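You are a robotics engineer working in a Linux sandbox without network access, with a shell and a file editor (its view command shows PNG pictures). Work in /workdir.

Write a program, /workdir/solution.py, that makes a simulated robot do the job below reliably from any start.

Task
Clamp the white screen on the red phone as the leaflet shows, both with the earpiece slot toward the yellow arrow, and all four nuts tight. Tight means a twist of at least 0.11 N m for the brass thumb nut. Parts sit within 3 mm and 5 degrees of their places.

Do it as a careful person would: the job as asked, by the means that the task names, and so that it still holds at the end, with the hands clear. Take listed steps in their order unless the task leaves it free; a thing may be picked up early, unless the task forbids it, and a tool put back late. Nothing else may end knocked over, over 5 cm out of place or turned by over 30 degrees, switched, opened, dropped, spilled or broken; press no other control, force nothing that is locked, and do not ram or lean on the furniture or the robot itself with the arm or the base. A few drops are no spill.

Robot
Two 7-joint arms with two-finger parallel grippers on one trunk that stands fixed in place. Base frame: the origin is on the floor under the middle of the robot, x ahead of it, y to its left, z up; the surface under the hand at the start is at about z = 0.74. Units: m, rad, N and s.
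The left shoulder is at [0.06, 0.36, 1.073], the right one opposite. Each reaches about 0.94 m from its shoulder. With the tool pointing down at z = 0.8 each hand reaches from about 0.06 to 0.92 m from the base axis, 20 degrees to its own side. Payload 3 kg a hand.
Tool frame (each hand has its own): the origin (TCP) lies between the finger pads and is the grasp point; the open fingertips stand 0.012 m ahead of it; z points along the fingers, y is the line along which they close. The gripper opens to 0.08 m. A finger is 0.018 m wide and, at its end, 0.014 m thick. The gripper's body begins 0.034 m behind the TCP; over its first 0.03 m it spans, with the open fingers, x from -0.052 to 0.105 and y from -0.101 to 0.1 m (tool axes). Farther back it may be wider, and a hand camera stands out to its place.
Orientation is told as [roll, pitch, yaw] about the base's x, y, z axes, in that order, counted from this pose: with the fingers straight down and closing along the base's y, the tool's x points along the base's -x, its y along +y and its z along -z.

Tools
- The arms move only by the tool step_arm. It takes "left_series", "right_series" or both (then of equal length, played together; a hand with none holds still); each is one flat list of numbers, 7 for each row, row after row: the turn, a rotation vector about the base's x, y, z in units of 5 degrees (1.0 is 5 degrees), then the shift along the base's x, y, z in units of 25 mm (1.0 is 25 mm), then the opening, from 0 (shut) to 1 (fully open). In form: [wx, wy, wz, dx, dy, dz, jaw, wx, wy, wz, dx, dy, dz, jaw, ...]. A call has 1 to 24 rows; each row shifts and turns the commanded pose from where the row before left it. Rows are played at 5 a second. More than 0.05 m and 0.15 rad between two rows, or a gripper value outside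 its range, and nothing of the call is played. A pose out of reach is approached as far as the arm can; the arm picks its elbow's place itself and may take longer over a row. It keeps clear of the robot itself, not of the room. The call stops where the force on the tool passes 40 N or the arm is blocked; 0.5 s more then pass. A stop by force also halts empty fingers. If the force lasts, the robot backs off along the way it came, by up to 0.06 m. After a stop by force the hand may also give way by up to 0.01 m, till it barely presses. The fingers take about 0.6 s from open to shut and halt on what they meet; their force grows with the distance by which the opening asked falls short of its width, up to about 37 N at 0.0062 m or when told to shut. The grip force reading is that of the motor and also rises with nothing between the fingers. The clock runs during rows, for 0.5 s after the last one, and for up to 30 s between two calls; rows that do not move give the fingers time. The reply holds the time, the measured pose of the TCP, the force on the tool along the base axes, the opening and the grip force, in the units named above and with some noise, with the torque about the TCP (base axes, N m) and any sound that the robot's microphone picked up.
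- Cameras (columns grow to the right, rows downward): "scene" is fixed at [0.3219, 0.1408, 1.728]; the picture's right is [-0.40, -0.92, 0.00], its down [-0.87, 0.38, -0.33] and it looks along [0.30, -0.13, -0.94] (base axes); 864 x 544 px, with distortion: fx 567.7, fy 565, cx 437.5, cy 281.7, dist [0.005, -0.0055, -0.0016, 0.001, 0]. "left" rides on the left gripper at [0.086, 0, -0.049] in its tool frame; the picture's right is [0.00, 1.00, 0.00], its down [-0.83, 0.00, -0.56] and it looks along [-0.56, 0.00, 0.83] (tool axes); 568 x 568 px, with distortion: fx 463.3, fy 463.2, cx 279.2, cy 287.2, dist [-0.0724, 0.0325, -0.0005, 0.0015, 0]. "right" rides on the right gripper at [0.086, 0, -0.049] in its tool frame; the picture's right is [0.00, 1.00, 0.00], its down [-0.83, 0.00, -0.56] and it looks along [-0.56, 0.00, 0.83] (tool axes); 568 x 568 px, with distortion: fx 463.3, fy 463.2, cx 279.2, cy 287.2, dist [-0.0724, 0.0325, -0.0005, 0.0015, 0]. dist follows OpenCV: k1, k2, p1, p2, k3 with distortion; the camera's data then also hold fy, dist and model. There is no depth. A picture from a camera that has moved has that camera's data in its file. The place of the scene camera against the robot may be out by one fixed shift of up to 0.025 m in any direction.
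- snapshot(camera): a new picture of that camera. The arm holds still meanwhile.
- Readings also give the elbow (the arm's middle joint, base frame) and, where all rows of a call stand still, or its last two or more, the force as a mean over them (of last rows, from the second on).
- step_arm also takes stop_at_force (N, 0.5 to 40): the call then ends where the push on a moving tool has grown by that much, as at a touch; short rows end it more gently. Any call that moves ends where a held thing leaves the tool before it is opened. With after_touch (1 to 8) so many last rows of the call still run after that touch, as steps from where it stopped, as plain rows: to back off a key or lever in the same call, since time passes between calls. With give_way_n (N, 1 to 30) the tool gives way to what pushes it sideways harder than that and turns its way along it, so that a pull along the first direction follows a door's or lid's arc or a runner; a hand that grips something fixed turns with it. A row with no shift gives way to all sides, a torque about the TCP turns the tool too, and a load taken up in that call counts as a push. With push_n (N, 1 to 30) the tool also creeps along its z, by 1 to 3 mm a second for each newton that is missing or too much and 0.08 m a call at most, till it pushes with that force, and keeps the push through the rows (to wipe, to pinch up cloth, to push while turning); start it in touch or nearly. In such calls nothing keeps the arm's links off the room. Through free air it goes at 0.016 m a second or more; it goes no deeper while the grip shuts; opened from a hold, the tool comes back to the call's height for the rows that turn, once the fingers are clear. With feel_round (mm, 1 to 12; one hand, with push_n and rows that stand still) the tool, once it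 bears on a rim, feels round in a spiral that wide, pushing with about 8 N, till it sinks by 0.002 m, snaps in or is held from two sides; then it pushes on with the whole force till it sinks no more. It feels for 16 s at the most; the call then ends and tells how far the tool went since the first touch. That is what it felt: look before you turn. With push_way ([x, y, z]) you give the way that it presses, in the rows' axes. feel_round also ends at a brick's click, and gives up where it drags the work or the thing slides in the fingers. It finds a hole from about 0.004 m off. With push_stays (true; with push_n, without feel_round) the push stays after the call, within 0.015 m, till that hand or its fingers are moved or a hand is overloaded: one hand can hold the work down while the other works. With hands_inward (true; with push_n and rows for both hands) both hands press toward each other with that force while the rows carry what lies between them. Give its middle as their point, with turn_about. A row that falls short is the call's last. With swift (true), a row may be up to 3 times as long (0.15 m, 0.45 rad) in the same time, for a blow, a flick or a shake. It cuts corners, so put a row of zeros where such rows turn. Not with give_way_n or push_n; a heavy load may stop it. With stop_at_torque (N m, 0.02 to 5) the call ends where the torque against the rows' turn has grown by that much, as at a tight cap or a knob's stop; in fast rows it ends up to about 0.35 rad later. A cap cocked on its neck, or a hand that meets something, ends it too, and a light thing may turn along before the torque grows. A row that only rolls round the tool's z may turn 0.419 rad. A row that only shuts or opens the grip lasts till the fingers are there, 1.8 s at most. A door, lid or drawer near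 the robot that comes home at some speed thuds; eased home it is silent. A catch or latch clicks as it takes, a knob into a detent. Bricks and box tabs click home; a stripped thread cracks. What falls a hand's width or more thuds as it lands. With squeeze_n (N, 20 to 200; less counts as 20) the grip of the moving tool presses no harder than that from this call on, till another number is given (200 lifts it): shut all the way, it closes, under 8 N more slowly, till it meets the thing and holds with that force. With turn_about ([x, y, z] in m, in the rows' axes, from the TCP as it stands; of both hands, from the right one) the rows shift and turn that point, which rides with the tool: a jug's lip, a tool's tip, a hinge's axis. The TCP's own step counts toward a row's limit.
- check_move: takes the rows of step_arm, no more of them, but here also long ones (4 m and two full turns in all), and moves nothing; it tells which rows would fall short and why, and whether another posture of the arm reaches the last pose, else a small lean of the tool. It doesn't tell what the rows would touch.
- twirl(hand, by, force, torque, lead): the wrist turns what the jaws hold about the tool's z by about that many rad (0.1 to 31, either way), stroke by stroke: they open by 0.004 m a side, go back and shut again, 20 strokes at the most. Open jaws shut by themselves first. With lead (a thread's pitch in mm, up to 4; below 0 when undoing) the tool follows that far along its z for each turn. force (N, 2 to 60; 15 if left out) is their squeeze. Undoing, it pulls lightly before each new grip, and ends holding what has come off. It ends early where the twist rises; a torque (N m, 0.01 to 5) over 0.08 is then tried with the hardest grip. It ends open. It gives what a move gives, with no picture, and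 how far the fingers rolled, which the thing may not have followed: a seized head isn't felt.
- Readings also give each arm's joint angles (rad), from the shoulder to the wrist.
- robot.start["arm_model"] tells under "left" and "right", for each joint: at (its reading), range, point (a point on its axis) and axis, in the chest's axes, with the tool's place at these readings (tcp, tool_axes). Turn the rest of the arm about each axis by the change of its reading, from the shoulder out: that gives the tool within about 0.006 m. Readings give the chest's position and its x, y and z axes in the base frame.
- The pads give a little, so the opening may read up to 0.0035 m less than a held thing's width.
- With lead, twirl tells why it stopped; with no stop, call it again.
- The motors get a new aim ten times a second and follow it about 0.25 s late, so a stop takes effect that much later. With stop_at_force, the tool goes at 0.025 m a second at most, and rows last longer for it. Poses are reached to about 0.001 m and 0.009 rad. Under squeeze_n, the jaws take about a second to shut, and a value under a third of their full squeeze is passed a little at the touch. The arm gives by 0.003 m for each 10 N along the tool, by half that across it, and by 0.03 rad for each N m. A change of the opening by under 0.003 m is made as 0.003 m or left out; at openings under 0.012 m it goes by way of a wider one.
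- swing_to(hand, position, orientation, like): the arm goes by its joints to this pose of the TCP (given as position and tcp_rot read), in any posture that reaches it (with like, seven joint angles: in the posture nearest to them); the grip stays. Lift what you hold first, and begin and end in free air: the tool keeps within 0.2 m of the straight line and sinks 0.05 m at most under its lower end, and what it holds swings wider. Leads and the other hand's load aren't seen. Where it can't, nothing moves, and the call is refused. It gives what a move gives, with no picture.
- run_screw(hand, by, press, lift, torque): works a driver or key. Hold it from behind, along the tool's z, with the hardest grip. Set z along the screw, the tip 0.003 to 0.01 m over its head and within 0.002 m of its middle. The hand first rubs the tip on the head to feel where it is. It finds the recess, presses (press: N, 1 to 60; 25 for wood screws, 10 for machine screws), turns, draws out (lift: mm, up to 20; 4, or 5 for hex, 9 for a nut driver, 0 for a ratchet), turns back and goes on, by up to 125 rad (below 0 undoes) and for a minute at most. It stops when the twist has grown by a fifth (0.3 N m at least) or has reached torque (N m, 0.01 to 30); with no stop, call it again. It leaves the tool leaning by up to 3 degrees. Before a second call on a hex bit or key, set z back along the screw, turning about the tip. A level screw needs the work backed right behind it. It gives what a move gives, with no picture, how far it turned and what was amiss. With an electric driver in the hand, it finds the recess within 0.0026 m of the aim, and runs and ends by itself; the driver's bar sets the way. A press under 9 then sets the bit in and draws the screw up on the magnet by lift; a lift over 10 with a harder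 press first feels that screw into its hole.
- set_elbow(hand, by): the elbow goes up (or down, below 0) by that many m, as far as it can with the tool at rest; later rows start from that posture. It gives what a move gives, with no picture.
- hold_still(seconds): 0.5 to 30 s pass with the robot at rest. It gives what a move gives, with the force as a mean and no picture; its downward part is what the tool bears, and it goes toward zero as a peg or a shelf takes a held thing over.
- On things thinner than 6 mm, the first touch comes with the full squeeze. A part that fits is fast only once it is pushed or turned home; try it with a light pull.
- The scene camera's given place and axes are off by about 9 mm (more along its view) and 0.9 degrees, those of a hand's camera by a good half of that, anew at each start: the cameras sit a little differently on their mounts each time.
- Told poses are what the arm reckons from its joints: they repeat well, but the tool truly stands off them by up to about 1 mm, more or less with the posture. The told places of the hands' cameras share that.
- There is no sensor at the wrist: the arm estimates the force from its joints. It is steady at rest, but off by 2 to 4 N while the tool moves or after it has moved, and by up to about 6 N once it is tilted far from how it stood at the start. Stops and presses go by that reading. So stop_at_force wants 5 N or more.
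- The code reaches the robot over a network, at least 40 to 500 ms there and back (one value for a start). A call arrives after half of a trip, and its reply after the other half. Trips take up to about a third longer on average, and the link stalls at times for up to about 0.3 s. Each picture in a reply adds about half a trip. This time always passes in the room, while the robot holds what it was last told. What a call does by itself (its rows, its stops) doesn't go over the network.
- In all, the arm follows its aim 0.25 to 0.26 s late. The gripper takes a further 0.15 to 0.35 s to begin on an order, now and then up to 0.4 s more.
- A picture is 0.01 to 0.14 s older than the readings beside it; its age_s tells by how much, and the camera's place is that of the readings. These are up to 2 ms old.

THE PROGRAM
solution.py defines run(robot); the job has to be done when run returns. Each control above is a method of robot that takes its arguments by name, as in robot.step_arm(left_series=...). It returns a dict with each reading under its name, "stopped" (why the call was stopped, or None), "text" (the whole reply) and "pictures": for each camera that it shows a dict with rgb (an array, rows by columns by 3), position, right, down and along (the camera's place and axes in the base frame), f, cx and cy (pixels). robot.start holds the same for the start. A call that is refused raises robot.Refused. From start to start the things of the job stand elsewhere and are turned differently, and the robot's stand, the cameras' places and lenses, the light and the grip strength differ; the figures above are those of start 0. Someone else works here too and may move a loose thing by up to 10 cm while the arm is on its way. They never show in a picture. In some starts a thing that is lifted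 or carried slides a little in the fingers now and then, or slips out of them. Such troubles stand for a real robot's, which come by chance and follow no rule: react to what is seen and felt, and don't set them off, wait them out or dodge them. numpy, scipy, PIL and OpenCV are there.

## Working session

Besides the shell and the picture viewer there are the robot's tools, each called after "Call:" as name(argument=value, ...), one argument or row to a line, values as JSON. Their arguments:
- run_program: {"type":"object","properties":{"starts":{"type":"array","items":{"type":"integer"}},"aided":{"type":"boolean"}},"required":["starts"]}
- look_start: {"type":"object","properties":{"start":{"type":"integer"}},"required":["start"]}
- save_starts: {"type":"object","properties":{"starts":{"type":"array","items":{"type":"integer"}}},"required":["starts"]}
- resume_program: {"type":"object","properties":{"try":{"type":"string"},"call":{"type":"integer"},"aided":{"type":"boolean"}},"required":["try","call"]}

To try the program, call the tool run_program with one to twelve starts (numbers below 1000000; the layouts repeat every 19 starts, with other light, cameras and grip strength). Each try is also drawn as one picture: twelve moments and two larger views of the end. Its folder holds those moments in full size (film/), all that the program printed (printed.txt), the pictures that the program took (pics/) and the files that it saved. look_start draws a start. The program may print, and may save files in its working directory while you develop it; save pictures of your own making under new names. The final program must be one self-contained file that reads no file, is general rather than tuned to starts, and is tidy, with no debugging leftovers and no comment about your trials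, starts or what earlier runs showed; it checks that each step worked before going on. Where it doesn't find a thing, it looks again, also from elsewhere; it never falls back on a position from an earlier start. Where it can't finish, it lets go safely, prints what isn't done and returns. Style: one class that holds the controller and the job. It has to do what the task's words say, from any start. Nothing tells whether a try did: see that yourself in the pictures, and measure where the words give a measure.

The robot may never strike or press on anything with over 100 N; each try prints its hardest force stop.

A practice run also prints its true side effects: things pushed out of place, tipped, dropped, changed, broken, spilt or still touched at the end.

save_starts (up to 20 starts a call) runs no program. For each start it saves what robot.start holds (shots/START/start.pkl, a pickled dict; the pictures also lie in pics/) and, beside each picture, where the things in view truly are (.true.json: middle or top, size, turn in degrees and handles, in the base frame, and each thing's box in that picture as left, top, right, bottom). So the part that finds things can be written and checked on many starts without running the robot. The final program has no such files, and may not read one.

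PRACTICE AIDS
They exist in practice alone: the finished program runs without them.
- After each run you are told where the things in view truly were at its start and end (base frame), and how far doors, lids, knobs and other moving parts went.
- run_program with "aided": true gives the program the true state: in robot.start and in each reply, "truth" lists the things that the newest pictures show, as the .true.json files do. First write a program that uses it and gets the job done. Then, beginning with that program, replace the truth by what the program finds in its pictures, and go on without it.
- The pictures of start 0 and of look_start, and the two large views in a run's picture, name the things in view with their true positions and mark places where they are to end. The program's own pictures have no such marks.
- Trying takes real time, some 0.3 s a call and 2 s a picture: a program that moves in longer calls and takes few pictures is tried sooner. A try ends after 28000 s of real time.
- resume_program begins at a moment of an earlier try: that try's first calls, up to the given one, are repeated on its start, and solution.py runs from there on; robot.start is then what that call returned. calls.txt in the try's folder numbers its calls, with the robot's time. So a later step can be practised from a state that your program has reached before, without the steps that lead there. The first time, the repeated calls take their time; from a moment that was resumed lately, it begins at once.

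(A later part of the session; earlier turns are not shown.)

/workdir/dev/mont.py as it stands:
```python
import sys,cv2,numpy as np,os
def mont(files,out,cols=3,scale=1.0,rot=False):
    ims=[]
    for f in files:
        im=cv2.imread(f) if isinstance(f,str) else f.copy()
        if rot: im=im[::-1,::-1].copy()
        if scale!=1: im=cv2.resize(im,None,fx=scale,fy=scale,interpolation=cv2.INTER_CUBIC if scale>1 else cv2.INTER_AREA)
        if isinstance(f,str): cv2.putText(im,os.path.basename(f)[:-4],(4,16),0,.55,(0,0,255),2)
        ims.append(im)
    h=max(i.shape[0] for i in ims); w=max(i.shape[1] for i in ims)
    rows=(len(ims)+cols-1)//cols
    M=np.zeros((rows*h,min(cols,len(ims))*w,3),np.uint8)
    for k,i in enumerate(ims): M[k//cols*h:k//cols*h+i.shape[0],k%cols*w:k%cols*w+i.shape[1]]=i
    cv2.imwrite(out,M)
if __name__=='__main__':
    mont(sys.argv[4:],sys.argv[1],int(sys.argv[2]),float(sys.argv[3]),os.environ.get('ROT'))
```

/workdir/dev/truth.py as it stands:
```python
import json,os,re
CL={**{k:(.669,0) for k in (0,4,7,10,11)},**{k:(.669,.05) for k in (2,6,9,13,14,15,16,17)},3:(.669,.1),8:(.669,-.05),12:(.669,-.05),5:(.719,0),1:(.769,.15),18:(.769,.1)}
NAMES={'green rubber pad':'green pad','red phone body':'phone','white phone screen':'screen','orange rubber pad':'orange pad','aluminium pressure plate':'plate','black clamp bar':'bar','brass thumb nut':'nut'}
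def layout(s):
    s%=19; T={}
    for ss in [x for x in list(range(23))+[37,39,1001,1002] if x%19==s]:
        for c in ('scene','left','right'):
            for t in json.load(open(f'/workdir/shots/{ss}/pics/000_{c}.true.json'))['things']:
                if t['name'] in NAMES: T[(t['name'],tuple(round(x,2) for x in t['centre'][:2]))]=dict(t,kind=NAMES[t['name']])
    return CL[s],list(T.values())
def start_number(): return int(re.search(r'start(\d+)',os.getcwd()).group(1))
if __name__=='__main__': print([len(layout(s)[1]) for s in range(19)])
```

```bash
cd /workdir; cat dev/src/g_plan.py
```

```text
    # ----------------------------------------------------------------- planning

    def grasps(self, kind, place, plain=False):
        """Ways to take a lying part, each with the pose that the part then has in the tool.

        Where the hand has little room, its jaws may stand askew or off to one side:
        they turn and slide the part into line as they close.
        """
        size = np.array(SIZE[kind])
        on_side = kind == "bar" and abs(place[2, 1]) > abs(place[2, 2])
        fallen = kind == "nut" and place[2, 2] < 0.95
        across, width, height = (place[:3, 2], size[2], size[1]) if on_side else (place[:3, 1], size[1], size[2])
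        base, slope = yaw_of(place), np.arcsin(across[2]) * (kind != "nut")
        skews = slides = asides = rolls = (0,)
        pitches = (0, -0.17, 0.17, -0.33, 0.33, 0.5, 0.66)
        if kind == "nut":
            skews, asides = np.arange(24) * np.pi / 24, (0, -0.012, 0.012, -0.023, 0.023)
            pitches += (-0.08, 0.08, -0.25, 0.25, -0.4)
            depths = (0.006, 0.004) if fallen else (0.003, 0)
        elif kind == "bar":
            skews, slides = np.r_[0, 0.3:1.15:0.16, -0.3:-1.15:-0.16], (0, -0.018, 0.018, -0.034, 0.034, -0.046, 0.046)
            asides, rolls = (0, -0.012, 0.012, -0.023, 0.023), {0, round(slope, 1)}
            depths = (0.0055, 0.002, -0.001) if on_side else (0.003, 0.0005, -0.002)
        else:
            slides = (0, -0.015, 0.015, -0.03, 0.03, -0.042, 0.042)
            rolls = {0, round(slope, 1), round(slope / 2, 1), -0.04, 0.04}
            depths = {max(height / 2 - 0.0015, 0.002), height / 2 - 0.001, 0.0023 - height / 2}
        if plain:
            skews, slides, asides, rolls, pitches = skews[::6 if kind == "nut" else 99], (0,), (0,), (0,), (0,)
        end, skew, slide, aside, pitch, roll, depth = np.array(
            list(product((1, -1), skews, slides, asides, pitches, rolls, depths))).T
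        tools = heading(base + skew + np.pi * (end < 0), pitch, roll * end)
        closing = tools[:, :3, 1]
        width = np.full(len(tools), width)
        if kind == "nut":
            facing = closing @ place[:3, 2]
            by_faces = np.abs(facing) > 0.9
            across = np.where(by_faces[:, None], place[:3, 2], unit(closing - np.outer(facing, place[:3, 2])))
            width[by_faces] = size[2]
        turn = swing(across * np.sign(dot(across, closing))[:, None], closing)
        askew = length(turn)
        point = place[:3, 3] + np.outer(slide, place[:3, 0])
        middle = point + aside[:, None] * closing
        gap = (width + 0.018 * np.sin(askew)) / np.maximum(np.cos(askew), 0.1) + 2 * np.abs(aside) + 0.014
        tilt, uneven = np.abs(tools[:, 2, :3]), np.abs(roll - slope)
        rise = tilt[:, 2] * TIP + tilt[:, 0] * 0.009 - uneven * width / 2 - depth
        tools = shifted(tools, middle + np.outer(rise, UP))
        after = pose(middle, turn) @ pose(-point) @ place
        if kind == "nut":
            spin = np.arctan2(-dot(closing, after[:, :3, 0]), dot(closing, after[:, :3, 1]))
            after = after @ pose(turn=np.outer(spin * ~by_faces, UP))
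        level = abs(place[2, 2]) > 0.99 or on_side
        good = (gap < FULL_GAP + 0.005) & (height / 2 + depth > 0.0021) & (level | (aside == 0))
        good &= askew < (0.3 if kind == "nut" else 1.15 if kind == "bar" and level else 0.45)
        cost = ((0.1 if fallen else 2) * np.abs(pitch) + 15 * np.abs(slide) + 40 * np.abs(aside) + 6 * askew
                + 2 * np.abs(roll) - 150 * depth)
        return SimpleNamespace(tool=tools[good], hold=(np.linalg.inv(tools) @ after)[good], after=after[good],
                               gap=np.minimum(gap[good], FULL_GAP), cost=cost[good], askew=askew[good],
                               width=width[good], shoved=((askew > 0.25) | (aside != 0))[good])

    def strain(self, hand, tools, gap, boxes, tips=0.0004):
        """What it costs to put a hand at each of the poses; infinite where it can't be."""
        cost = np.full(len(tools), np.inf)
        good = np.flatnonzero(tools[:, 2, 2] < -np.cos(MOST_LEAN))
        good = good[self.reaches(hand, tools[good])] if len(good) else good
        tools, gap = tools[good], np.broadcast_to(gap, cost.shape)[good]
        if len(good):
            arm = self.posture(hand, tools)
            tip_floor, floor = self.hand_room(hand, tools, gap, boxes[:2])
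            tip, rest = self.hand_room(hand, tools, gap, boxes[2:])
            tight = np.maximum(1 - rest / 0.01, 0) + np.maximum(1 - tip / 0.004, 0) + np.maximum(1 - floor / 0.005, 0)
            cost[good] = np.where((np.minimum(tip, tip_floor) > tips) & (np.minimum(rest, floor) > 0),
                                  tight + 0.1 * np.abs(arm.twist) + 0.3 * np.maximum(1 - arm.spare / 0.03, 0), np.inf)
        return cost

    def takes(self, hand, part, place, boxes, plain=False):
        """The grasps of a part that a hand can make, the best first."""
        grasps = self.grasps(part.kind, place, plain)
        cost = grasps.cost + self.strain(hand, grasps.tool, grasps.gap, boxes) + 0.3 * (hand != self.hand)
        half = np.array(SIZE[part.kind]) / 2
        for tips, size in self.fingers(grasps.tool, grasps.width)[:2]:
            cost[room(tips, size, boxes, 0.001) < -0.0003] = np.inf
        cost[grasps.shoved & (room(grasps.after, half, boxes[2:]) < 0.001)] = np.inf
        cost[grasps.shoved & (room(grasps.after, half, boxes[:1]) < -0.002)] = np.inf
        order = [i for i in np.argsort(cost)[:300] if np.isfinite(cost[i])]
        return [SimpleNamespace(hand=hand, tool=grasps.tool[i], hold=grasps.hold[i], gap=grasps.gap[i],
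                                width=grasps.width[i], askew=grasps.askew[i], cost=cost[i]) for i in order]

    def transfer(self, takes, goals, boxes):
        """The best pair of a grasp and a goal, or None. A goal is a pose for the part and its cost."""
        if not takes:
            return None
        hand, holds = takes[0].hand, np.array([take.hold for take in takes])
        tools = (np.array([goal.pose for goal in goals]) @ np.linalg.inv(holds)[:, None]).reshape(-1, 4, 4)
        cost = np.add.outer([take.cost for take in takes], [goal.cost for goal in goals]).ravel()
        cost += self.strain(hand, tools, np.repeat([take.width + 0.008 for take in takes], len(goals)), boxes, -0.001)
        yaws = self.posture(hand, np.array([take.tool for take in takes])).yaw
        cost += 0.05 * np.abs(self.posture(hand, tools).yaw - np.repeat(yaws, len(goals)))
        best = np.argmin(cost)
        if np.isinf(cost[best]):
            return None
        return SimpleNamespace(take=takes[best // len(goals)], goal=goals[best % len(goals)], cost=cost[best])

    def seat_of(self, kind, seat):
        """The pose of a part in one of its seats, in the clamp's frame."""
        half = SIZE[kind][2] / 2
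        if kind == "nut":
            return self.nudge @ pose((*STUDS[seat], STACK_TOP + SIZE["bar"][2] + half - 0.002))
        if kind == "bar":
            return self.nudge @ pose((STUDS[seat][0], 0, STACK_TOP + half), np.pi / 2 * UP)
        under = SIZE["clamp"][2] + sum(SIZE[layer][2] for layer in LAYERS[:LAYERS.index(kind)])
        return self.nudge @ pose((under + half) * UP, self.arrow)

    def goals(self, kind, seat):
        """The poses that will do for a part in a seat; a nut may lean a little toward a far-stretched arm."""
        place = self.seat_of(kind, seat)
        ways = 12 if kind == "nut" else 1 if kind in FRONT_MARK else 2
        return [SimpleNamespace(pose=place @ pose(turn=(lean, 0, 0)) @ pose(turn=2 * np.pi * way / ways * UP),
                                cost=30 * lean, seat=seat)
                for way in range(ways) for lean in (0, 0.015, 0.03, 0.05)[:4 if kind == "nut" else 1]]

    def in_base(self, goals):
        return [SimpleNamespace(pose=self.clamp @ goal.pose, cost=goal.cost, local=goal) for goal in goals]

    def direct(self, part, place, seat, boxes, plain=False):
        """The best way to take a part from a place straight to its seat, or None."""
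        plans = []
        for hand in SIDE:
            takes = [take for take in self.takes(hand, part, place, boxes, plain) if take.askew < 0.06
                     and (take.hold[2, 2] < -0.998 and abs(take.hold[0, 3]) < 0.001 if part.kind == "nut"
                          else abs(take.hold[2, 2]) > 0.8)]
            plans.append(self.transfer(takes[:40], self.in_base(self.goals(part.kind, seat)), boxes))
        return min(filter(None, plans), key=lambda plan: plan.cost, default=None)

    def free_spots(self, part, boxes):
        """Level poses on the bare bench with room around them, in the clamp's frame, the handiest first."""
        half = np.array(SIZE[part.kind]) / 2
        x, y, yaw = np.array(list(product(np.arange(-0.3, 0.31, 0.025), np.arange(-0.31, 0.11, 0.02),
                                          np.arange(1 if part.kind == "nut" else 4) * np.pi / 4))).T
        spots = pose(np.stack([x, y, 0 * x], -1), np.outer(yaw, UP))
        corners = np.array([(a, b, 0, 1) for a, b in product(*[(-h - 0.018, h + 0.018) for h in half[:2]])])
        floor = self.floor_height(np.einsum("nij,cj->nci", spots, corners))
        spots[:, 2, 3] = floor[:, 0] + half[2]
        clear = room(self.clamp @ spots, half, boxes[2:], 0.04)
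        cost = (length(spots[:, :2, 3] - part.pose[:2, 3]) + length(spots[:, :2, 3]) - 4 * clear
                + 0.03 * (yaw % (np.pi / 2) > 0.1))
        good = (np.ptp(floor, axis=1) == 0) & (clear > 0.024)
        return spots[good][np.argsort(cost[good])]

    def releases(self, kind, spot, tilted, righting=True):
        """Poses in which to let go of a part at a spot, which lay with some tilt before.

        It may be left to tip the last bit: a bar from its side onto its face, a nut from its top onto its rim,
        from there onto rim and collar, and from there upright.
        """
        if kind == "nut":
            tilts = [tilt for tilt in (0, 0.2, 0.4, 0.55, 0.75, 0.9, 1.05, 1.7, 1.85, 1.95) if tilt < max(tilted - 0.3, 0.1)]
            turns = [(0, side * tilt, 0) for tilt in (tilts if righting else [tilted]) for side in (1, -1)[:1 + (tilted > 0.1)]]
        else:
            turns = [(tilt, 0, 0) for tilt in (0, 1.1, -1.1, 1.17, -1.17, 1.25, -1.25)[:7 if kind == "bar" else 1]]
        ways = pose(turn=np.outer(np.linspace(0, 2 * np.pi, 12 if kind == "nut" else 2, endpoint=False), UP))
        goals = []
        for turn, drop in product(turns, (0, 0.003, 0.006, 0.01) if kind == "nut" and tilted > 0.3 else (0, 0.003)):
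            tilt, leaning = length(np.array(turn)), pose(turn=turn)
            lift = drop - SIZE[kind][2] / 2 - carried(leaning, self.outlines[kind][:, 0])[:, 2].min()
            cost = 4 * tilt + 1.5 * (tilt > 0.6) + (200 if kind == "nut" else 600) * drop
            goals += [SimpleNamespace(pose=place, cost=cost, seat=None) for place in shifted(spot @ ways @ leaning, lift * UP)]
        return goals

    def detour(self, part, seat, boxes):
        """A way to put a part down at a spot from where it can go straight to its seat, or None.

        A nut that has fallen over is put down nearer to upright, or else as it lies but with room around it.
        """
        place = self.clamp @ part.pose
        tilted = angle_between(place[:3, 2], UP)
        takes = [self.takes(hand, part, place, boxes)[:80] for hand in SIDE]
        if not any(takes):
            return None
        later, spots = boxes + self.assembly(), self.free_spots(part, boxes)[:400]
        for righting in (True, False)[:1 + (part.kind == "nut" and tilted > 0.3)]:
            failures = 0
            for spot in spots:
                if length(spot[:2, 3] - part.pose[:2, 3]) < 0.03 and (tilted < 0.3 or not righting):
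                    continue
                if not righting and room((self.clamp @ spot)[None], np.array(SIZE["nut"]) / 2, later[2:], 0.08)[0] < 0.06:
                    continue
                if not any(self.takes(hand, part, self.clamp @ spot, later, True) for hand in self.placers(part.kind, seat)):
                    continue
                goals = self.in_base(self.releases(part.kind, spot, tilted, righting))
                plans = [self.transfer(some, goals, boxes) for some in takes]
                if any(plans) and self.direct(part, self.clamp @ spot, seat, boxes, True):
                    return min(filter(None, plans), key=lambda plan: plan.cost)
                failures += 1
                if failures > 60:
                    break
        return None

    def slide_way(self, part, boxes):
        """A way to draw a part along, under the finger tips, to where it can be gripped."""
        place, half = self.clamp @ part.pose, np.array(SIZE[part.kind]) / 2
        nut, offsets = part.kind == "nut", (0, -0.008, 0.008)
        base = yaw_of(self.clamp if nut else place)
        yaw, slide, aside, pitch = np.array(list(product(
            np.arange(4) * np.pi / 2, offsets if nut else np.linspace(-0.6, 0.6, 5) * half[0],
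            offsets[:1 if part.kind in LAYERS else 3], (0, -0.08, 0.08, -0.15, 0.15)))).T
        top = carried(place, self.outlines[part.kind][:, 0])[:, 2].max() - place[2, 3]
        tops = carried(pose(place[:3, 3], base * UP), np.stack([slide, aside, 0 * slide], 1))
        tops[:, 2] += top if nut else slide * place[2, 0] + np.abs(place[2, 1:3]) @ np.minimum(half[1:], 0.014)
        tools = shifted(heading(base + yaw, pitch), tops) @ pose(np.outer(0.007 * np.sign(pitch), (1, 0, 0)) - TIP * UP)
        body = half * (0.8, 0.8, 1) if nut else half
        jammed = min(room(place[None], body, boxes[2:])[0], 0.002) - 0.0015
        lying = place if nut and abs(place[2, 2]) < 0.4 else pose(place[:3, 3], base * UP)
        options = []
        for distance, turn in product((0.025, 0.04, 0.06, 0.09, 0.12, 0.16, 0.2), np.arange(8) * np.pi / 4):
            ways = np.outer(np.linspace(0, distance, int(distance / 0.005)), pose(turn=(base + turn) * UP)[:3, 0])
            track = pose(ways) @ place
            if room(track, body, boxes[2:]).min() < jammed or room(track, body, boxes[:2]).min() < -0.005:
                continue
            end = shifted(lying, ways[-1])
            end = shifted(end, -gap_under(part.kind, end, boxes, 0.06) * UP)
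            if end[2, 3] > place[2, 3] + 0.002 or self.on_clamp(end) and end[2, 3] < place[2, 3] - 0.01:
                continue
            ease = min((take.cost for hand in SIDE for take in self.takes(hand, part, end, boxes)[:1]), default=np.inf)
            for hand in SIDE if ease < 2.5 else ():
                cost = np.max([self.strain(hand, shifted(tools, way), 0.004, boxes, -0.001)
                               for way in (*ways[::3], ways[-1])], 0)
                follows = np.isfinite(self.strain(hand, shifted(tools, end[:3, 3] - place[:3, 3]), 0.004, boxes, -0.001))
                cost += (4 * np.abs(pitch) - 10 * slide * np.cos(turn) + 20 * np.abs(slide * np.sin(turn))
                         + 60 * np.hypot(aside, slide * nut) + 10 * distance + 0.5 * abs(np.sin(turn)) * (not nut)
                         + 0.5 * ease + 0.5 * ~follows + 0.3 * (hand != self.hand))
                best = np.argmin(cost)
                if np.isfinite(cost[best]):
                    options.append(SimpleNamespace(hand=hand, tool=tools[best], way=ways[-1], follows=follows[best],
                                                   cost=cost[best]))
            if len(options) > 6:
                break
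        return min(options, key=lambda option: option.cost, default=None)

    def on_clamp(self, place):
        """Whether the middle of a thing lies over the clamp."""
        return np.all(np.abs(carried(np.linalg.inv(self.clamp @ self.nudge), place[:3, 3])[:2]) < np.array(SIZE["clamp"][:2]) / 2)

    def placers(self, kind, seat):
        """The hands that come near enough to a seat."""
        tool = shifted(heading(0.0), (self.clamp @ self.seat_of(kind, seat))[:3, 3] + TIP * UP)
        return [hand for hand in SIDE if self.posture(hand, tool).spare > -0.008]

    def assembly(self):
        """The room that the finished job takes up over the clamp."""
        return [block((x - 0.012, x + 0.012, -0.054, 0.054, 0, 0.067), self.clamp) for x, _ in STUDS[:2]]
```

```bash
cd /workdir; cat dev/src/h_job.py
```

```text
    # ------------------------------------------------------------------ handling

    def lower(self, goal, beyond=0.0015, step=0.002):
        """Go down to a pose until something is met; returns how far above the pose the tool ended."""
        self.move(shifted(goal, -beyond * UP), step=step, stop_at_force=6)
        return self.tool()[2, 3] - goal[2, 3]

    def rise(self, by=0.0):
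        """Straight up, to the height at which the fingers pass over the clamp or by that much."""
        self.aim[self.hand] = tool = self.tool()
        self.free_move(shifted(tool, UP * max(by, 0 if by else self.clamp[2, 3] + 0.09 - tool[2, 3])))

    def pick(self, part, take):
        """Check from above that the part is still there, then take it."""
        self.use(take.hand)
        kind, planned = part.kind, self.clamp @ part.pose
        self.gap[self.hand] = take.gap
        self.travel(shifted(take.tool, 0.075 * UP))
        leeway = np.abs(np.array([(0.005, 0.005, 0.05), (0.003, 0.003, 0.0003)]) @ planned[:3, :3]).ravel() + 1e-4
        place, support = self.fit(kind, planned, [self.picture()], leeway, (0.003, 0.002, 0.001, 0.001), self.screens(part))
        part.measured = False
        if support < LIKELY:
            raise RuntimeError(f"the {kind} is no longer where it was")
        turn = 0 if kind == "nut" else turn_of(place @ np.linalg.inv(planned))[2]
        change = pose((*place[:2, 3], 0), turn * UP) @ pose((*-planned[:2, 3], 0))
        part.pose = np.linalg.inv(self.clamp) @ change @ planned
        tool = change @ take.tool
        self.free_move(shifted(tool, 0.022 * UP))
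        grazes = self.hand_room(self.hand, shifted(tool, -0.0015 * UP)[None], take.gap, self.obstacles(part))[0][0] < 0
        height = self.lower(tool, 0.003 * grazes, 0.003)
        if height > 0.003:
            tips = self.fingers(np.linalg.inv(self.clamp) @ self.tool() @ pose(0.008 * UP), take.gap)[:2]
            part.snags = part.snags + [(place, half * (0.7, 0.5, 0.6)) for place, half in tips]
            raise RuntimeError(f"the fingers met something beside the {kind}")
        if self.state["stopped"]:
            tool[2, 3] += height + 0.0004
        self.settle(tool)
        hold = np.linalg.inv(self.tool()) @ tool @ take.hold
        self.set_gap(0, squeeze_n=20 if kind in GENTLE else 200)
        gap = self.reading("finger_gap")
        if not take.width * np.cos(take.askew) - 0.0045 < gap < (take.gap - 0.005 if take.askew > 0.3 else take.width + 0.002):
            raise RuntimeError(f"the fingers did not close on the {kind}")
        hold[1, 3] = take.hold[1, 3]
        self.held, part.hold, part.seat, part.snags = part, hold, None, []
        self.rise(0.012)

    def check_hold(self):
        """See how the held part lies in the fingers, in case it has slid."""
        part, view = self.held, self.picture()
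        leeway = np.abs(np.array([(0.004, 0.08, 0.004), (0.004, 0.0007, 0.002)]) @ part.hold[:3, :3]).ravel()
        fits = []
        for pitch, slide in product((0, -0.12, 0.12, -0.3, 0.3), (0, -0.004, 0.004, -0.009, 0.009)):
            guess = view.tool @ pose((slide, 0, 0), (0, pitch, 0)) @ part.hold
            fits.append(self.fit(part.kind, guess, [view], leeway, (0.003, 0.002, 0.001, 0.0006), []))
            if fits[0][1] > SURE + 0.1:
                break
        place, support = max(fits, key=lambda fit: fit[1])
        if support > LIKELY:
            change = np.linalg.inv(view.tool) @ place
            pitch = turn_of(change @ np.linalg.inv(part.hold))[1]
            part.hold = (pose((change[0, 3], part.hold[1, 3], change[2, 3]), (0, pitch, 0))
                         @ pose(turn=turn_of(part.hold)))

    def tool_for(self, goal):
        return self.clamp @ goal.pose @ np.linalg.inv(self.held.hold)

    def let_go(self, place):
        """Open the fingers a little and rise; the part is then at the place.

        Jaws that lean to one side first move off that way, which tips a leaning part over.
        """
        part, self.held = self.held, None
        part.pose, part.measured = place, False
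        self.aim[self.hand] = tool = self.tool()
        self.set_gap(self.reading("finger_gap") + 0.011)
        if abs(tool[2, 1]) > 0.25:
            self.move(shifted(tool, -0.022 * np.sign(tool[2, 1]) * unit(tool[:3, 1] * (1, 1, 0))), step=0.004)
        self.move(shifted(self.aim[self.hand], 0.012 * UP), step=0.004)
        self.rise()

    def put_down(self, goal):
        """Lay the held part on the bench."""
        self.travel(shifted(self.tool_for(goal), 0.04 * UP))
        self.check_hold()
        tool = self.tool_for(goal)
        if np.isinf(self.strain(self.hand, tool[None], self.reading("finger_gap"), self.obstacles(), -0.002)[0]):
            tool = shifted(self.aim[self.hand], -0.04 * UP)
        self.free_move(shifted(tool, 0.02 * UP))
        self.lower(tool, 0.001, 0.003)
        self.let_go(np.linalg.inv(self.clamp) @ self.tool() @ self.held.hold)

    def slide(self, part, plan):
        """Press lightly on a part and draw it along; where it will drop, the hand follows it down if there is room."""
        self.use(plan.hand)
        self.gap[self.hand] = 0.004
        self.travel(shifted(plan.tool, 0.015 * UP))
        self.lower(plan.tool, 0.012)
        part.measured, part.snags = False, []
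        start = self.aim[self.hand]
        if plan.follows:
            self.move(shifted(start, plan.way), step=0.006, push_n=6)
        else:
            self.move(shifted(start, -0.002 * UP), shifted(start, plan.way - 0.002 * UP), step=0.004)
        part.pose = np.linalg.inv(self.clamp) @ shifted(self.clamp @ part.pose, (self.tool() - start)[:3, 3] * (1, 1, 0))
        self.rise()

    def sink(self, tool, slack):
        """Lower the held part onto studs, feeling round for them if it catches; True if it came near the pose."""
        if self.lower(tool, 0.001) > slack:
            self.play(np.array([self.aim[self.hand]] * 3), push_n=6, feel_round=3)
        return self.tool()[2, 3] - tool[2, 3] < slack

    def lay_in(self, goal):
        """Put the held layer between the guides, or the held bar over its studs.

        Where a layer catches, the end that was pushed up shows which way to go; else the ways are tried in turn.
        """
        part = self.held
        underside = goal.pose[2, 3] - SIZE[part.kind][2] / 2
        catch = max((STUD_TOP if part.kind == "bar" else GUIDE_TOP) - underside, 0)
        self.carry(shifted(self.tool_for(goal), (STUD_TOP + 0.01 - underside) * UP))
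        self.check_hold()
        drift = 0.0
        for along, aside in ((0, 0), (0, 1), (0, -1), (1, 0), (-1, 0), (0, 2), (0, -2), (2, 0), (-2, 0)):
            tool = self.tool_for(goal)
            tool = shifted(tool, tool[:3, :3] @ (drift + 0.0007 * along, 0.0007 * aside, 0) * (1, 1, 0))
            if np.isinf(self.strain(self.hand, tool[None], self.reading("finger_gap") + 0.008,
                                    self.obstacles(), -0.004)[0]):
                raise RuntimeError(f"the {part.kind} has slid too far in the fingers")
            self.free_move(shifted(tool, (catch + 0.004) * UP))
            self.settle(shifted(tool, (catch + 0.004) * UP))
            if self.sink(tool, 0.008) if part.kind == "bar" else self.lower(tool) < np.clip(0.4 * catch, 0.002, 0.004):
                self.let_go(goal.pose)
                part.seat = goal.seat
                return
            before = part.hold
            self.free_move(shifted(tool, (catch + 0.01) * UP))
            self.check_hold()
            tipped = turn_of(part.hold @ np.linalg.inv(before))[1]
            drift = np.clip(drift - 0.0007 * np.sign(tipped) * (abs(tipped) > 0.012), -0.0015, 0.0015)
        raise RuntimeError(f"the {part.kind} does not go into its seat")

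    def twirl(self, by, torque):
        """Turn the nut between the fingers; returns how far they rolled and whether the twist rose."""
        self.state = self.robot.twirl(hand=self.hand, by=by, force=15, torque=torque, lead=LEAD)
        self.aim[self.hand], self.gap[self.hand] = self.tool(), float(self.reading("finger_gap"))
        return float(self.state.get("fingers rolled", 0)), "twist" in (self.state["stopped"] or "")

    def screw_on(self, goal):
        """Set the held nut on its stud and run it down until it bears."""
        nut = self.held
        entry = THREAD_START - (goal.pose[2, 3] - SIZE["nut"][2] / 2)
        self.carry(shifted(self.tool_for(goal), (entry + 0.015) * UP))
        self.check_hold()
        if abs(nut.hold[0, 3]) > 0.0025 or nut.hold[2, 2] > -0.996:
            raise RuntimeError("the nut has slid in the fingers")
        nut.hold = pose(nut.hold[:3, 3], swing(nut.hold[:3, 2], -UP)) @ pose(turn=turn_of(nut.hold))
        tool = shifted(self.tool_for(goal), entry * UP)
        self.free_move(shifted(tool, 0.009 * UP))
        self.settle(shifted(tool, 0.009 * UP))
        if not self.sink(tool, 0.0023):
            raise RuntimeError("the nut does not find its stud")
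        self.aim[self.hand] = self.tool()
        self.held, nut.pose, nut.seat = None, goal.pose, goal.seat
        self.run_down(nut)

    def run_down(self, nut):
        """Twirl the nut between the fingers until it bears, keeping the hand over its stud and level with it."""
        lowest = (self.clamp @ self.seat_of("nut", nut.seat))[:3, 3] + NUT_HOLD * UP
        height, total = self.tool()[2, 3] - lowest[2], 0.0
        while total < 50:
            turned, bears = self.twirl(22 if total else 3, SNUG)
            if bears:
                break
            total += max(turned, 3)
            off = lowest + UP * max(height - total / (2 * np.pi) * LEAD / 1000, 0) - self.tool()[:3, 3]
            if length(off) > 0.001:
                self.settle(shifted(self.tool(), off))
        self.rise()

    def reach_round(self, nut, seat):
        """Put the open fingers round a nut that is on its stud."""
        hold = pose(NUT_HOLD * UP) @ DOWN
        goals = self.in_base(self.goals("nut", seat))
        plans = [self.transfer([SimpleNamespace(hand=hand, tool=self.aim[hand], hold=hold, width=SIZE["nut"][0],
                                                cost=0.3 * (hand != self.hand))], goals, self.obstacles(nut))
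                 for hand in SIDE]
        if not any(plans):
            raise LookupError("neither hand gets at a nut on its stud")
        plan = min(filter(None, plans), key=lambda plan: plan.cost)
        self.use(plan.take.hand)
        place = plan.goal.local.pose
        tool = self.clamp @ shifted(place, UP * (nut.pose[2, 3] - place[2, 3])) @ np.linalg.inv(hold)
        self.gap[self.hand] = SIZE["nut"][0] + 0.012
        self.travel(shifted(tool, 0.025 * UP))
        if self.lower(tool, 0, 0.004) > 0.003:
            raise RuntimeError("the fingers met something beside a nut")
        self.settle(tool)

    @staticmethod
    def matches(kind, place, seat):
        """Whether a measured pose is that of a seat."""
        error = np.linalg.inv(seat) @ place
        turn = angle_between(error[:3, 2], UP) if kind == "nut" else length(turn_of(error))
        return length(error[:3, 3]) < 0.0028 and turn < 0.08

    def settled_in(self, part, seat):
        """Whether a measured part lies in a seat; if so it is noted as being there."""
        for goal in self.goals(part.kind, seat):
            if self.matches(part.kind, part.pose, goal.pose):
                part.pose, part.seat = goal.pose, seat
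                return True
        return False

    def on_stud(self, nut, seat):
        """Whether a measured nut sits on the thread of a stud, however far down."""
        off = nut.pose[:3, 3] - self.seat_of("nut", seat)[:3, 3]
        return (nut.measured and length(off[:2]) < 0.0035 and nut.pose[2, 2] > 0.95
                and 0 < nut.pose[2, 3] - STACK_TOP < THREAD_START + 0.0105 - STACK_TOP)

    def seated(self, part):
        """Whether the cameras show a part in its seat; if not, its pose is measured anew."""
        seat = self.clamp @ part.pose
        boxes = self.leaflet_boxes() + self.clamp_boxes()
        place, support = self.fit(part.kind, seat, [self.picture()], (0.005, 0.005, 0.02, 0.001, 0.001, 0.001),
                                  (0.002, 0.001, 0.001), boxes)
        if support > SURE and self.matches(part.kind, place, seat):
            return True
        self.follow_clamp()
        part.measured = False
        return self.look(part) and self.settled_in(part, part.seat)

    def run_further(self, nut, seat):
        """Run down a nut that is on a stud but still too high; False if it isn't there."""
        for _ in range(3):
            if not self.on_stud(nut, seat):
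                return False
            self.reach_round(nut, seat)
            nut.pose, nut.seat = self.seat_of("nut", seat), seat
            self.run_down(nut)
            if self.seated(nut):
                return True
            nut.seat = None
        raise LookupError("a nut does not run down its stud")

    def put_aside(self):
        """Lay the held part down at the handiest free spot."""
        part, boxes = self.held, self.obstacles()
        take = SimpleNamespace(hand=self.hand, tool=self.tool(), hold=part.hold, cost=0, width=self.reading("finger_gap"))
        for spot in self.free_spots(part, boxes)[:200]:
            plan = self.transfer([take], self.in_base(self.releases(part.kind, spot, np.pi)), boxes)
            if plan:
                return self.put_down(plan.goal.local)
        raise LookupError(f"there is no room to put the {part.kind} down")

    def recover(self):
        """After a mishap: get the hand up and empty, find what has fallen, and see whether the clamp has moved."""
        touched = self.hand and length(self.tool()[:2, 3] - self.clamp[:2, 3]) < 0.2
        for _ in range(4):
            try:
                if self.held:
                    self.rise()
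                    self.put_aside()
                elif self.hand:
                    self.aim[self.hand] = self.tool()
                    self.set_gap(max(self.gap[self.hand], self.reading("finger_gap") + 0.011))
                    self.rise()
                if self.dropped:
                    self.rise(0.04)
                    self.measure(self.dropped)
                    self.dropped = None
                return self.follow_clamp() if touched else None
            except RuntimeError as mishap:
                print(mishap)
        raise LookupError("the hand does not come free")

    # ------------------------------------------------------------------- the job

    def loose(self, kind=None):
        return [part for part in self.parts if part.seat is None and kind in (None, part.kind)]

    def measure(self, part):
        if not part.measured and (part.pose is None or not self.look(part)):
            self.search(part)

    def plan(self, part, seat):
        boxes = self.obstacles(part)
        return self.direct(part, self.clamp @ part.pose, seat, boxes) or self.detour(part, seat, boxes)

    def carry_out(self, part, plan):
        self.pick(part, plan.take)
        goal = plan.goal.local
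        if goal.seat is None:
            self.put_down(goal)
        elif part.kind == "nut":
            self.screw_on(goal)
        else:
            self.lay_in(goal)

    def choose(self, kind, seat):
        """The loose part of a kind that is easiest to bring to a seat, and the hand to look at it with."""
        options = []
        for part in self.loose(kind):
            if part.pose is None:
                self.search(part)
            place, boxes = self.clamp @ part.pose, self.obstacles(part)
            plan = self.direct(part, place, seat, boxes)
            takes = [take for hand in SIDE for take in self.takes(hand, part, place, boxes)[:1]]
            take = plan.take if plan else min(takes, key=lambda take: take.cost, default=None)
            cost = plan.cost - 0.5 * part.measured if plan else 20 + take.cost if take else 100
            cost -= 200 * self.on_clamp(place)
            options.append((cost, part, take.hand if take else self.hand))
        return min(options, key=lambda option: option[0])[1:]

    def make_room(self, part):
        """Where a part can't be taken as it lies: slide it clear, or put aside a loose neighbour that is in the way."""
        plan = self.slide_way(part, self.obstacles(part))
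        if plan:
            return self.slide(part, plan)
        place = self.clamp @ part.pose
        others = [other for other in self.others(part) if other.seat is None]
        for other in sorted(others, key=lambda other: length(other.pose[:2, 3] - part.pose[:2, 3]))[:3]:
            boxes = self.obstacles(part, other)
            if any(self.takes(hand, part, place, boxes) for hand in SIDE) or self.slide_way(part, boxes):
                self.measure(other)
                plan = self.detour(other, 0, self.obstacles(other) + [self.part_box(part, 0.03)])
                if plan:
                    return self.carry_out(other, plan)
        part.measured, part.snags = False, []
        raise RuntimeError(f"the hands can't get at the {part.kind}")

    def free_seats(self, kind):
        taken = [part.seat for part in self.parts if part.kind == kind]
        return [seat for seat in range(COUNT[kind]) if seat not in taken]

    def advance(self, kind):
        """Bring one part of a kind nearer to a seat: into it if that can be done, else to a better place."""
        seats = self.free_seats(kind)
        part, hand = self.choose(kind, seats[0])
        if hand:
            self.use(hand)
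        self.measure(part)
        if any(self.run_further(part, seat) if kind == "nut" else self.settled_in(part, seat) for seat in seats):
            return
        plan = self.plan(part, seats[0])
        if plan is None:
            return self.make_room(part)
        self.carry_out(part, plan)
        if part.seat is not None and not self.seated(part):
            part.seat = None
            print(f"the {kind} is not in its seat")

    def install(self, kind):
        """Fill the seats of a kind of part."""
        attempts = 0
        while self.free_seats(kind):
            attempts += 1
            if attempts > ATTEMPTS + 4 * COUNT[kind]:
                raise LookupError(f"a {kind} could not be fitted")
            try:
                self.advance(kind)
            except RuntimeError as mishap:
                print(mishap)
                self.recover()

    def free_the_nuts(self):
        """Move any nut that the hands would no longer get at once the clamp is full."""
        for nut in self.loose("nut"):
            for _ in range(ATTEMPTS):
                later, place = self.obstacles(nut) + self.assembly(), self.clamp @ nut.pose
                takes = [take for hand in SIDE for take in self.takes(hand, nut, place, later)]
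                if takes and min(take.cost for take in takes) < 2.0 and not self.on_clamp(place):
                    break
                try:
                    self.measure(nut)
                    plan = self.detour(nut, 0, self.obstacles(nut))
                    if plan:
                        self.carry_out(nut, plan)
                    elif self.on_clamp(self.clamp @ nut.pose):
                        self.make_room(nut)
                    else:
                        break
                except RuntimeError as mishap:
                    print(mishap)
                    self.recover()

    def twist(self, nut, torque):
        """Turn a seated nut on; True if the twist rose to the torque."""
        try:
            self.reach_round(nut, nut.seat)
            reached = self.twirl(8, torque)[1]
            self.rise()
            return reached
        except RuntimeError as mishap:
            print(mishap)
            self.recover()
            return False

    def tighten(self):
        """Tighten the nuts crosswise, twice round, in case one has eased another. A weak grip gets a lower aim."""
        self.follow_clamp()
        for nut in 2 * sorted((part for part in self.parts if part.kind == "nut"), key=lambda nut: nut.seat):
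            if not any(self.twist(nut, torque) for torque in TIGHT):
                raise LookupError(f"nut no. {nut.seat + 1} does not come tight")

    def run(self):
        steps = [("finding the clamp and the parts", self.survey), ("freeing the nuts", self.free_the_nuts)]
        steps += [(f"fitting the {kind}" + "s" * (count > 1), partial(self.install, kind)) for kind, count in COUNT.items()]
        steps.append(("tightening the nuts", self.tighten))
        try:
            while steps:
                steps[0][1]()
                print("done:", steps.pop(0)[0])
        except (LookupError, RuntimeError, self.robot.Refused) as trouble:
            print(f"stopped, since {trouble}; not done: " + ", ".join(name for name, _ in steps))
        self.finish()

    def finish(self):
        """Leave the hands empty and clear."""
        try:
            if self.held:
                self.recover()
            if self.hand:
                self.park(self.hand)
        except (LookupError, RuntimeError, self.robot.Refused) as trouble:
            print(f"not done: clearing the hands, since {trouble}")


def run(robot):
    ScreenClampJob(robot).run()
```

```bash
cd /workdir; cat dev/trace.py; cat runs/016_start27/trace.txt | cut -c1-220 | tail -n 30; cat /tmp/a.txt | tail -n 30 | cut -c1-200
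```

```text
# ---- development tracing (not part of the final program)
import pickle as _pk, time as _tm, traceback as _tb
np.set_printoptions(precision=4, suppress=True, linewidth=200)
_log = open('trace.txt', 'w', buffering=1); _depth = [0]; _shots = []
def _P(j, T, local=True):
    if T is None: return 'None'
    L = np.linalg.inv(j.clamp) @ T if local and j.clamp is not None else T
    return f"{np.round(L[:3,3]*1000,1).tolist()} yaw{np.degrees(np.arctan2(L[1,0],L[0,0])):.1f} " + (f"z{np.round(L[:3,2],2).tolist()}" if abs(L[2,2]) < .9998 else '')
def _say(j, *a): print(f"{j.state['t']:7.1f}", '  ' * _depth[0], *a, file=_log)
def _st(j):
    h = j.hand
    return '' if not h else f"{h} tool {_P(j, j.tool())} gap {j.state[h+'_finger_gap']} F{j.state[h+'_ft_force']} {(j.state.get('stopped') or '').replace('the force on the tool changed by as much as was asked', 'TOUCH').replace('the twist at the wrist rose to the torque asked for', 'TWIST').split('; the commanded')[0].split('hand): ')[-1]}"
def _wrap(name, pre=None, post=None):
    f = getattr(ScreenClampJob, name)
    def g(j, *a, **k):
        if pre: _say(j, name, pre(j, *a, **k))
        _depth[0] += 1
        try: r = f(j, *a, **k)
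        except Exception as e:
            _depth[0] -= 1; _say(j, name, 'RAISED', repr(e), _st(j)); raise
        _depth[0] -= 1
        if post: _say(j, name, '->', post(j, r, *a, **k))
        return r
    setattr(ScreenClampJob, name, g)
_wrap('calibrate', None, lambda j, r, h: f"{h} {_P(j, j.clamp, False)} lens {np.round(j.lens[h][:3,3]*1000,1)}")
_wrap('survey', None, lambda j, r: ''.join(f"\n            {p.kind} {_P(j, p.pose, False)}" for p in j.parts))
_wrap('advance', lambda j, k: f'======== {k} {j.free_seats(k)}')
_wrap('follow_clamp', None, lambda j, r: _P(j, j.nudge, False))
_wrap('run_further', None, lambda j, r, n, s: f'{r} {s}') if 0 else None
_wrap('locate', None, lambda j, r, p, v: f"{p.kind} {_P(j, r[0])} sup {r[1]:.2f} pics {[x.number for x in v]}" + _true(j, p.kind, r[0]))
_wrap('feel_height', None, lambda j, r: f"{j.clamp[2,3]*1000:.1f} {len(r)}")
_wrap('search', lambda j, p: p.kind)
_wrap('make_room', lambda j, p: p.kind)
_wrap('slide', lambda j, p, plan: f"{np.round(plan.way @ j.clamp[:3,:3]*1000)} follows {plan.follows} tool {_P(j, plan.tool)}", lambda j, r, *a: _st(j))
_wrap('carry_out', lambda j, p, plan: f"{p.kind} {plan.take.hand} cost {plan.cost:.2f} take {_P(j, plan.take.tool)} gap {plan.take.gap:.3f} skew {plan.take.askew:.2f} goal {_P(j, plan.goal.local.pose, False)} seat {plan.goal.local.seat}")
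_wrap('pick', None, lambda j, r, p, t: _st(j) + ' hold ' + _P(j, p.hold, False))
_wrap('check_hold', None, lambda j, r: _P(j, j.held.hold, False))
_wrap('lower', None, lambda j, r, *a, **k: f"{r*1000:.1f} " + _st(j))
_wrap('twirl', None, lambda j, r, *a: f"{a} {r} strokes {j.state.get('strokes')} j7 {j.reading('joint angles')[6]} " + _st(j))
_wrap('let_go', lambda j, p: _P(j, j.tool() @ j.held.hold))
_wrap('seated', None, lambda j, r, p: f"{r} {p.kind}")
_wrap('recover', lambda j: _st(j))
_wrap('set_gap', None, lambda j, r, g, **k: f"{g:.3f}: gap {j.reading('finger_gap')} force {j.reading('finger_force')}")
def _fit(j, kind, guess, views, leeway, reaches, boxes, *a):
    r = _fit0(j, kind, guess, views, leeway, reaches, boxes, *a)
    import sys
    who = sys._getframe(1).f_code.co_name
    if who in ('pick', 'seated', 'check_hold', 'follow_clamp'):
        d = np.linalg.inv(guess) @ r[0]
        if who != 'check_hold' or r[1] > _best[0]: _say(j, 'fit', who, kind, f"moved {np.round(d[:3,3]*1000,1)} {np.round(np.degrees(turn_of(d)),1)} sup {r[1]:.2f} pic {views[0].number}")
        _best[0] = max(_best[0], r[1])
        _shots.append(dict(who=who, kind=kind, guess=guess, place=r[0], sup=r[1], number=views[0].number))
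    return r
_fit0 = ScreenClampJob.fit; ScreenClampJob.fit = _fit; _best = [0]; _views = []
def _picture(j, camera=None):
    v = _picture0(j, camera); v.number = len(_views); _best[0] = 0
    _views.append(dict(camera=v.camera, shot={**v.shot, 'rgb': cv2.imencode('.jpg', v.shot['rgb'], [1, 96])[1]}, gap=j.state.get(v.camera + '_finger_gap', .08), t=j.state['t'], clamp=j.clamp, lens=dict(j.lens),
                       parts=[dict(vars(p)) for p in j.parts], rests=dict(j.rests), nudge=j.nudge, truth=_truth[0]))
    return v
_picture0 = ScreenClampJob.picture; ScreenClampJob.picture = _picture
_rng = np.random.default_rng(int(__import__('re').search(r'start(\d+)', __import__('os').getcwd() + ' start0').group(1)) + SEED); _drop = [None]; _truth = [[]]
def _pick(j, part, take):
    _drop[0] = None; _pick0(j, part, take)
    part.drops = getattr(part, 'drops', 0)
    if _rng.random() < DROP * (.3 if part.kind in LAYERS else 1) / (1 + part.drops) ** 2.5: _drop[0] = j.state['t'] + _rng.uniform(.3, 6.5)
_pick0 = ScreenClampJob.pick; ScreenClampJob.pick = _pick
class _Opener:
    def __init__(s, robot, jaw): s.robot, s.jaw = robot, jaw
    def step_arm(s, **k):
        (name, rows), = k.items(); rows = list(rows)
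        rows[-1] = rows[-8] = s.jaw
        return s.robot.step_arm(**{name: rows})
def _play(j, tools, **o):
    if j.held and _drop[0] is not None and not o and j.gap[j.hand] == 0:
        k = max(int((_drop[0] - j.state['t']) / .2), 0)
        if k < min(len(tools), 22):
            _drop[0] = None; part, robot = j.held, j.robot; part.drops += 1
            rows = np.concatenate([tools, tools[-1:], tools[-1:]])[:k + 2]
            j.robot, j.held = _Opener(robot, min((j.reading('finger_gap') + .014) / .08, 1)), None
            _play0(j, rows); j.robot, j.held = robot, part
            _say(j, 'DROPPED', part.kind, _st(j)); j.lose_held()
    r = _play0(j, tools, **o)
    if r and 'stop_at_force' not in o: _say(j, 'PLAY', o, r, _st(j))
    return r
_play0 = ScreenClampJob.play; ScreenClampJob.play = _play
import builtins as _b
def print(*a, **k):
    if 'file' in k: return _b.print(*a, **k)
    _b.print('   >>>', *a, file=_log)
    if a[0] != 'done:': _b.print(*a)
_NAMES = {'green rubber pad':'green pad','red phone body':'phone','white phone screen':'screen','orange rubber pad':'orange pad','aluminium pressure plate':'plate','black clamp bar':'bar','brass thumb nut':'nut'}
def _true(j, kind, T):
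    c = [t for t in _truth[0] if _NAMES.get(t['name']) == kind]
    if not c: return ''
    t = min(c, key=lambda t: length(np.array(t['centre']) - T[:3, 3]))
    return f" TRUE {np.round(carried(np.linalg.inv(j.clamp), t['centre'])*1000).astype(int).tolist()} yaw{t['yaw']} tilt{t['tilt']}"
class _Spy:
    def __init__(s, robot): s._r = robot
    def __getattr__(s, n): return getattr(s._r, n)
    def snapshot(s, **k):
        r = s._r.snapshot(**k); t = r.get('truth') or []
        _truth[0] = t.get('things', []) if isinstance(t, dict) else t
        return r
if FAST:
    def _run_down(j, nut): j.twirl(3, SNUG); j.rise(); nut.pose = shifted(nut.pose, .005 * UP)
    _seated0 = ScreenClampJob.seated
    ScreenClampJob.run_down = _run_down; ScreenClampJob.tighten = lambda j: None
    ScreenClampJob.seated = lambda j, p: p.kind == 'nut' or _seated0(j, p)
def _twist(j, nut, torque):
    if _truth[0]: j.picture()
    before = _true(j, 'nut', j.clamp @ nut.pose); r = _twist0(j, nut, torque)
    if _truth[0]: j.picture(); _say(j, 'nut before', before, 'after', _true(j, 'nut', j.clamp @ nut.pose))
    return r
_twist0 = ScreenClampJob.twist; ScreenClampJob.twist = _twist
def run(robot):
    j = ScreenClampJob(_Spy(robot))
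    try: j.run()
    except Exception: _tb.print_exc(file=_log); raise
    finally:
        _pk.dump(dict(views=_views, fits=_shots, mount=j.mount), open('views.pkl', 'wb'))
        _b.print('end t', j.state['t'], 'cpu', round(_tm.process_time()))
   39.5    calibrate RAISED LookupError('the right camera gets no good view of the clamp') right tool [-18.3, -66.8, 115.1] yaw-105.0 z[0.1, 0.37, -0.92] gap 0.08 F[1.5, -0.9, 0.5] 
   39.5  survey RAISED LookupError('the right camera gets no good view of the clamp') right tool [-18.3, -66.8, 115.1] yaw-105.0 z[0.1, 0.37, -0.92] gap 0.08 F[1.5, -0.9, 0.5] 
   >>> stopped, since the right camera gets no good view of the clamp; not done: finding the clamp and the parts, freeing the nuts, fitting the green pad, fitting the phone, fitting the screen, fitting the orange pad, fi
....015_start5 plate 61 62 old 0.48 new 0.48 err 3.3 cpu 17.1 [-124. -227.    1.] (array([-124., -227.,   -2.]), 0)    << miss
015_start5 plate 62 63 old 0.51 new 0.51 err 6.3 cpu 5.7 [-124. -228.    4.] (array([-124., -227.,   -2.]), 0)    <<<<< FALSE
....015_start5 bar 87 88 old 0.43 new 0.39 err 148.7 cpu 40.5 [-22. 143.   7.] (array([-36.,   1.,  46.]), 0)    <<<<< FALSE
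......................015_start16 nut 91 92 old 0.49 new 0.47 err 1.7 cpu 14.2 [  5. -84.  12.] (array([  5., -84.,  11.]), 90)    << miss
......015_start18 bar 61 62 old 0.48 new 0.44 err 9.4 cpu 41.4 [-43.   1.  62.] (array([-36.,  -3.,  66.]), 0)    <<<<< FALSE
015_start18 bar 62 63 old 0.46 new 0.40 err 160.8 cpu 44.5 [-46. 147.   9.] (array([-34.,  -3.,  66.]), 0)    <<<<< FALSE
.015_start18 bar 69 70 old 0.39 new 0.41 err 66.3 cpu 31.5 [27. 32. 47.] (array([82., 10., 18.]), 180)    <<<<< FALSE
015_start18 bar 70 71 old 0.42 new 0.21 err 136.3 cpu 39.2 [ 58. 143.   6.] (array([84., 10., 18.]), 180)    << miss
......015_start7 bar 61 62 old 0.61 new 0.41 err 2.4 cpu 34.9 [124. -27.  13.] (array([126., -27.,  13.]), 0)    << miss
.............015_start8 nut 108 109 old 0.54 new 0.44 err 18.3 cpu 12.2 [-50.  98.  24.] (array([-57.,  99.,   7.]), 0)    <<<<< FALSE
..
```

```bash
cd /workdir; cat /tmp/v.py; cat dev/off.py; ls runs/016_start27 runs/016_start27/pics; cat dev/show.py
```

```text
exec(open('/workdir/dev/show.py').read().split("if __name__")[0])
ims=[]
for a in sys.argv[1:]:
    run,ns=a.split(':'); j,D=load(run)
    for n in map(int,ns.split(',')):
        v=get(j,D,n); im=full(j,v); cv2.putText(im,f"{run} {n} {np.round(v.grey@TO_TINTS,2)}",(5,20),0,.6,(255,255,0),2); ims.append(im)
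mont(ims,'/workdir/dev/m1.png',4,.8)
import pickle,sys,os,time
sys.path.insert(0,'/workdir/dev')
from mont import mont
import truth
def source():
    d='/workdir/dev/src/'
    return ''.join(open(d+f).read() for f in sorted(os.listdir(d),key=lambda f:f.replace('_','0')) if f.endswith('.py'))
exec(compile(source(),'job','exec'))
np.set_printoptions(precision=4,suppress=True,linewidth=170)
class Fake:
    def __init__(s): s.start=pickle.load(open('/workdir/shots/0/start.pkl','rb'))
    def snapshot(s,camera): return {'pictures':{camera:s.shot}}
def job():
    j=ScreenClampJob(Fake()); return j
def view(j,d):
    j.robot.shot=d['shot']; j.state=dict(j.state); j.state[d['camera']+'_finger_gap']=d.get('gap',.08); return j.picture(d['camera'])
def draw(j,v,kind,T,boxes=[],half=None,im=None,col=(0,0,255),size=300):
    f=j.edges(v,kind,T,.001,boxes); u,w=j.pixels(v,f.points[f.weight>0])
    im=v.shot['rgb'][:,:,::-1].copy()
    cu,cw=(u.min()+u.max())/2,(w.min()+w.max())/2; half=half or max(np.ptp(u),np.ptp(w))/2+15
    s=size/2/half; M=np.array([[s,0,size/2-s*cu],[0,s,size/2-s*cw]])
    im=cv2.warpAffine(im,M,(size,size),flags=cv2.INTER_CUBIC)
    for a,b in zip(u,w): cv2.circle(im,(int(round((s*a+M[0,2])*8)),int(round((s*b+M[1,2])*8))),8,col,-1,cv2.LINE_AA,3)
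    return im
def ortho(j,v,T,hx,hy,z,res):
    X,Y=np.meshgrid(np.arange(-hx,hx,res),np.arange(hy,-hy,-res))
    u,w=j.pixels(v,carried(T,np.stack([X,Y,0*X+z],-1)))
    return cv2.remap(v.shot['rgb'],u,w,cv2.INTER_CUBIC)[:,:,::-1].copy()
runs/016_start27:
calls.txt
film
film.png
pics
printed.txt
solution.py
trace.txt
views.pkl

runs/016_start27/pics:
000_left.json
000_left.png
000_right.json
000_right.png
000_scene.json
000_scene.png
004_scene.json
004_scene.png
007_right.json
007_right.png
009_right.json
009_right.png
012_right.json
012_right.png
014_right.json
014_right.png
017_right.json
017_right.png
019_right.json
019_right.png
022_right.json
022_right.png
024_right.json
024_right.png
exec(open('/workdir/dev/off.py').read())
def load(run):
    D=pickle.load(open(f'/workdir/runs/{run}/views.pkl','rb')); j=job(); j.mount=D['mount']; return j,D
def get(j,D,n):
    d=dict(D['views'][n]); d['shot']={**d['shot'],'rgb':cv2.imdecode(d['shot']['rgb'],1)}; j.lens=dict(d['lens']); j.clamp=d['clamp']; j.nudge=d.get('nudge',np.eye(4)); j.parts=[SimpleNamespace(**{'snags':[],**p}) for p in d['parts']]; j.rests=d.get('rests',{}); j.rests=j.rests if isinstance(j.rests,dict) else dict(zip(('green pad','orange pad','screen','phone','plate'),j.rests))
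    return view(j,d)
def full(j,v,kind=None,T=None,T2=None,boxes=[]):
    im=v.shot['rgb'][:,:,::-1].copy()
    for P,col in ((T2,(255,0,0)),(T,(0,0,255))):
        if P is None: continue
        f=j.edges(v,kind,P,.001,boxes); u,w=j.pixels(v,f.points)
        for a,b,k in zip(u,w,f.weight): cv2.circle(im,(int(round(a*8)),int(round(b*8))),9,col if k>0 else (0,255,255),-1,cv2.LINE_AA,3)
    return im
if __name__=='__main__':
    j,D=load(sys.argv[1]); ims=[]
    for n in map(int,sys.argv[2:]):
        v=get(j,D,n); F=[f for f in D['fits'] if f['number']==n]; f=max(F,key=lambda f:f['sup']) if F else None
        im=full(j,v,f['kind'],f['place']) if f else full(j,v)
        cv2.putText(im,f"{n} {f['who']+' %.2f'%f['sup'] if f else ''}",(5,20),0,.7,(255,255,0),2); ims.append(im)
    mont(ims,'/workdir/dev/m1.png',min(len(ims),3),1 if len(ims)<4 else .8)
```

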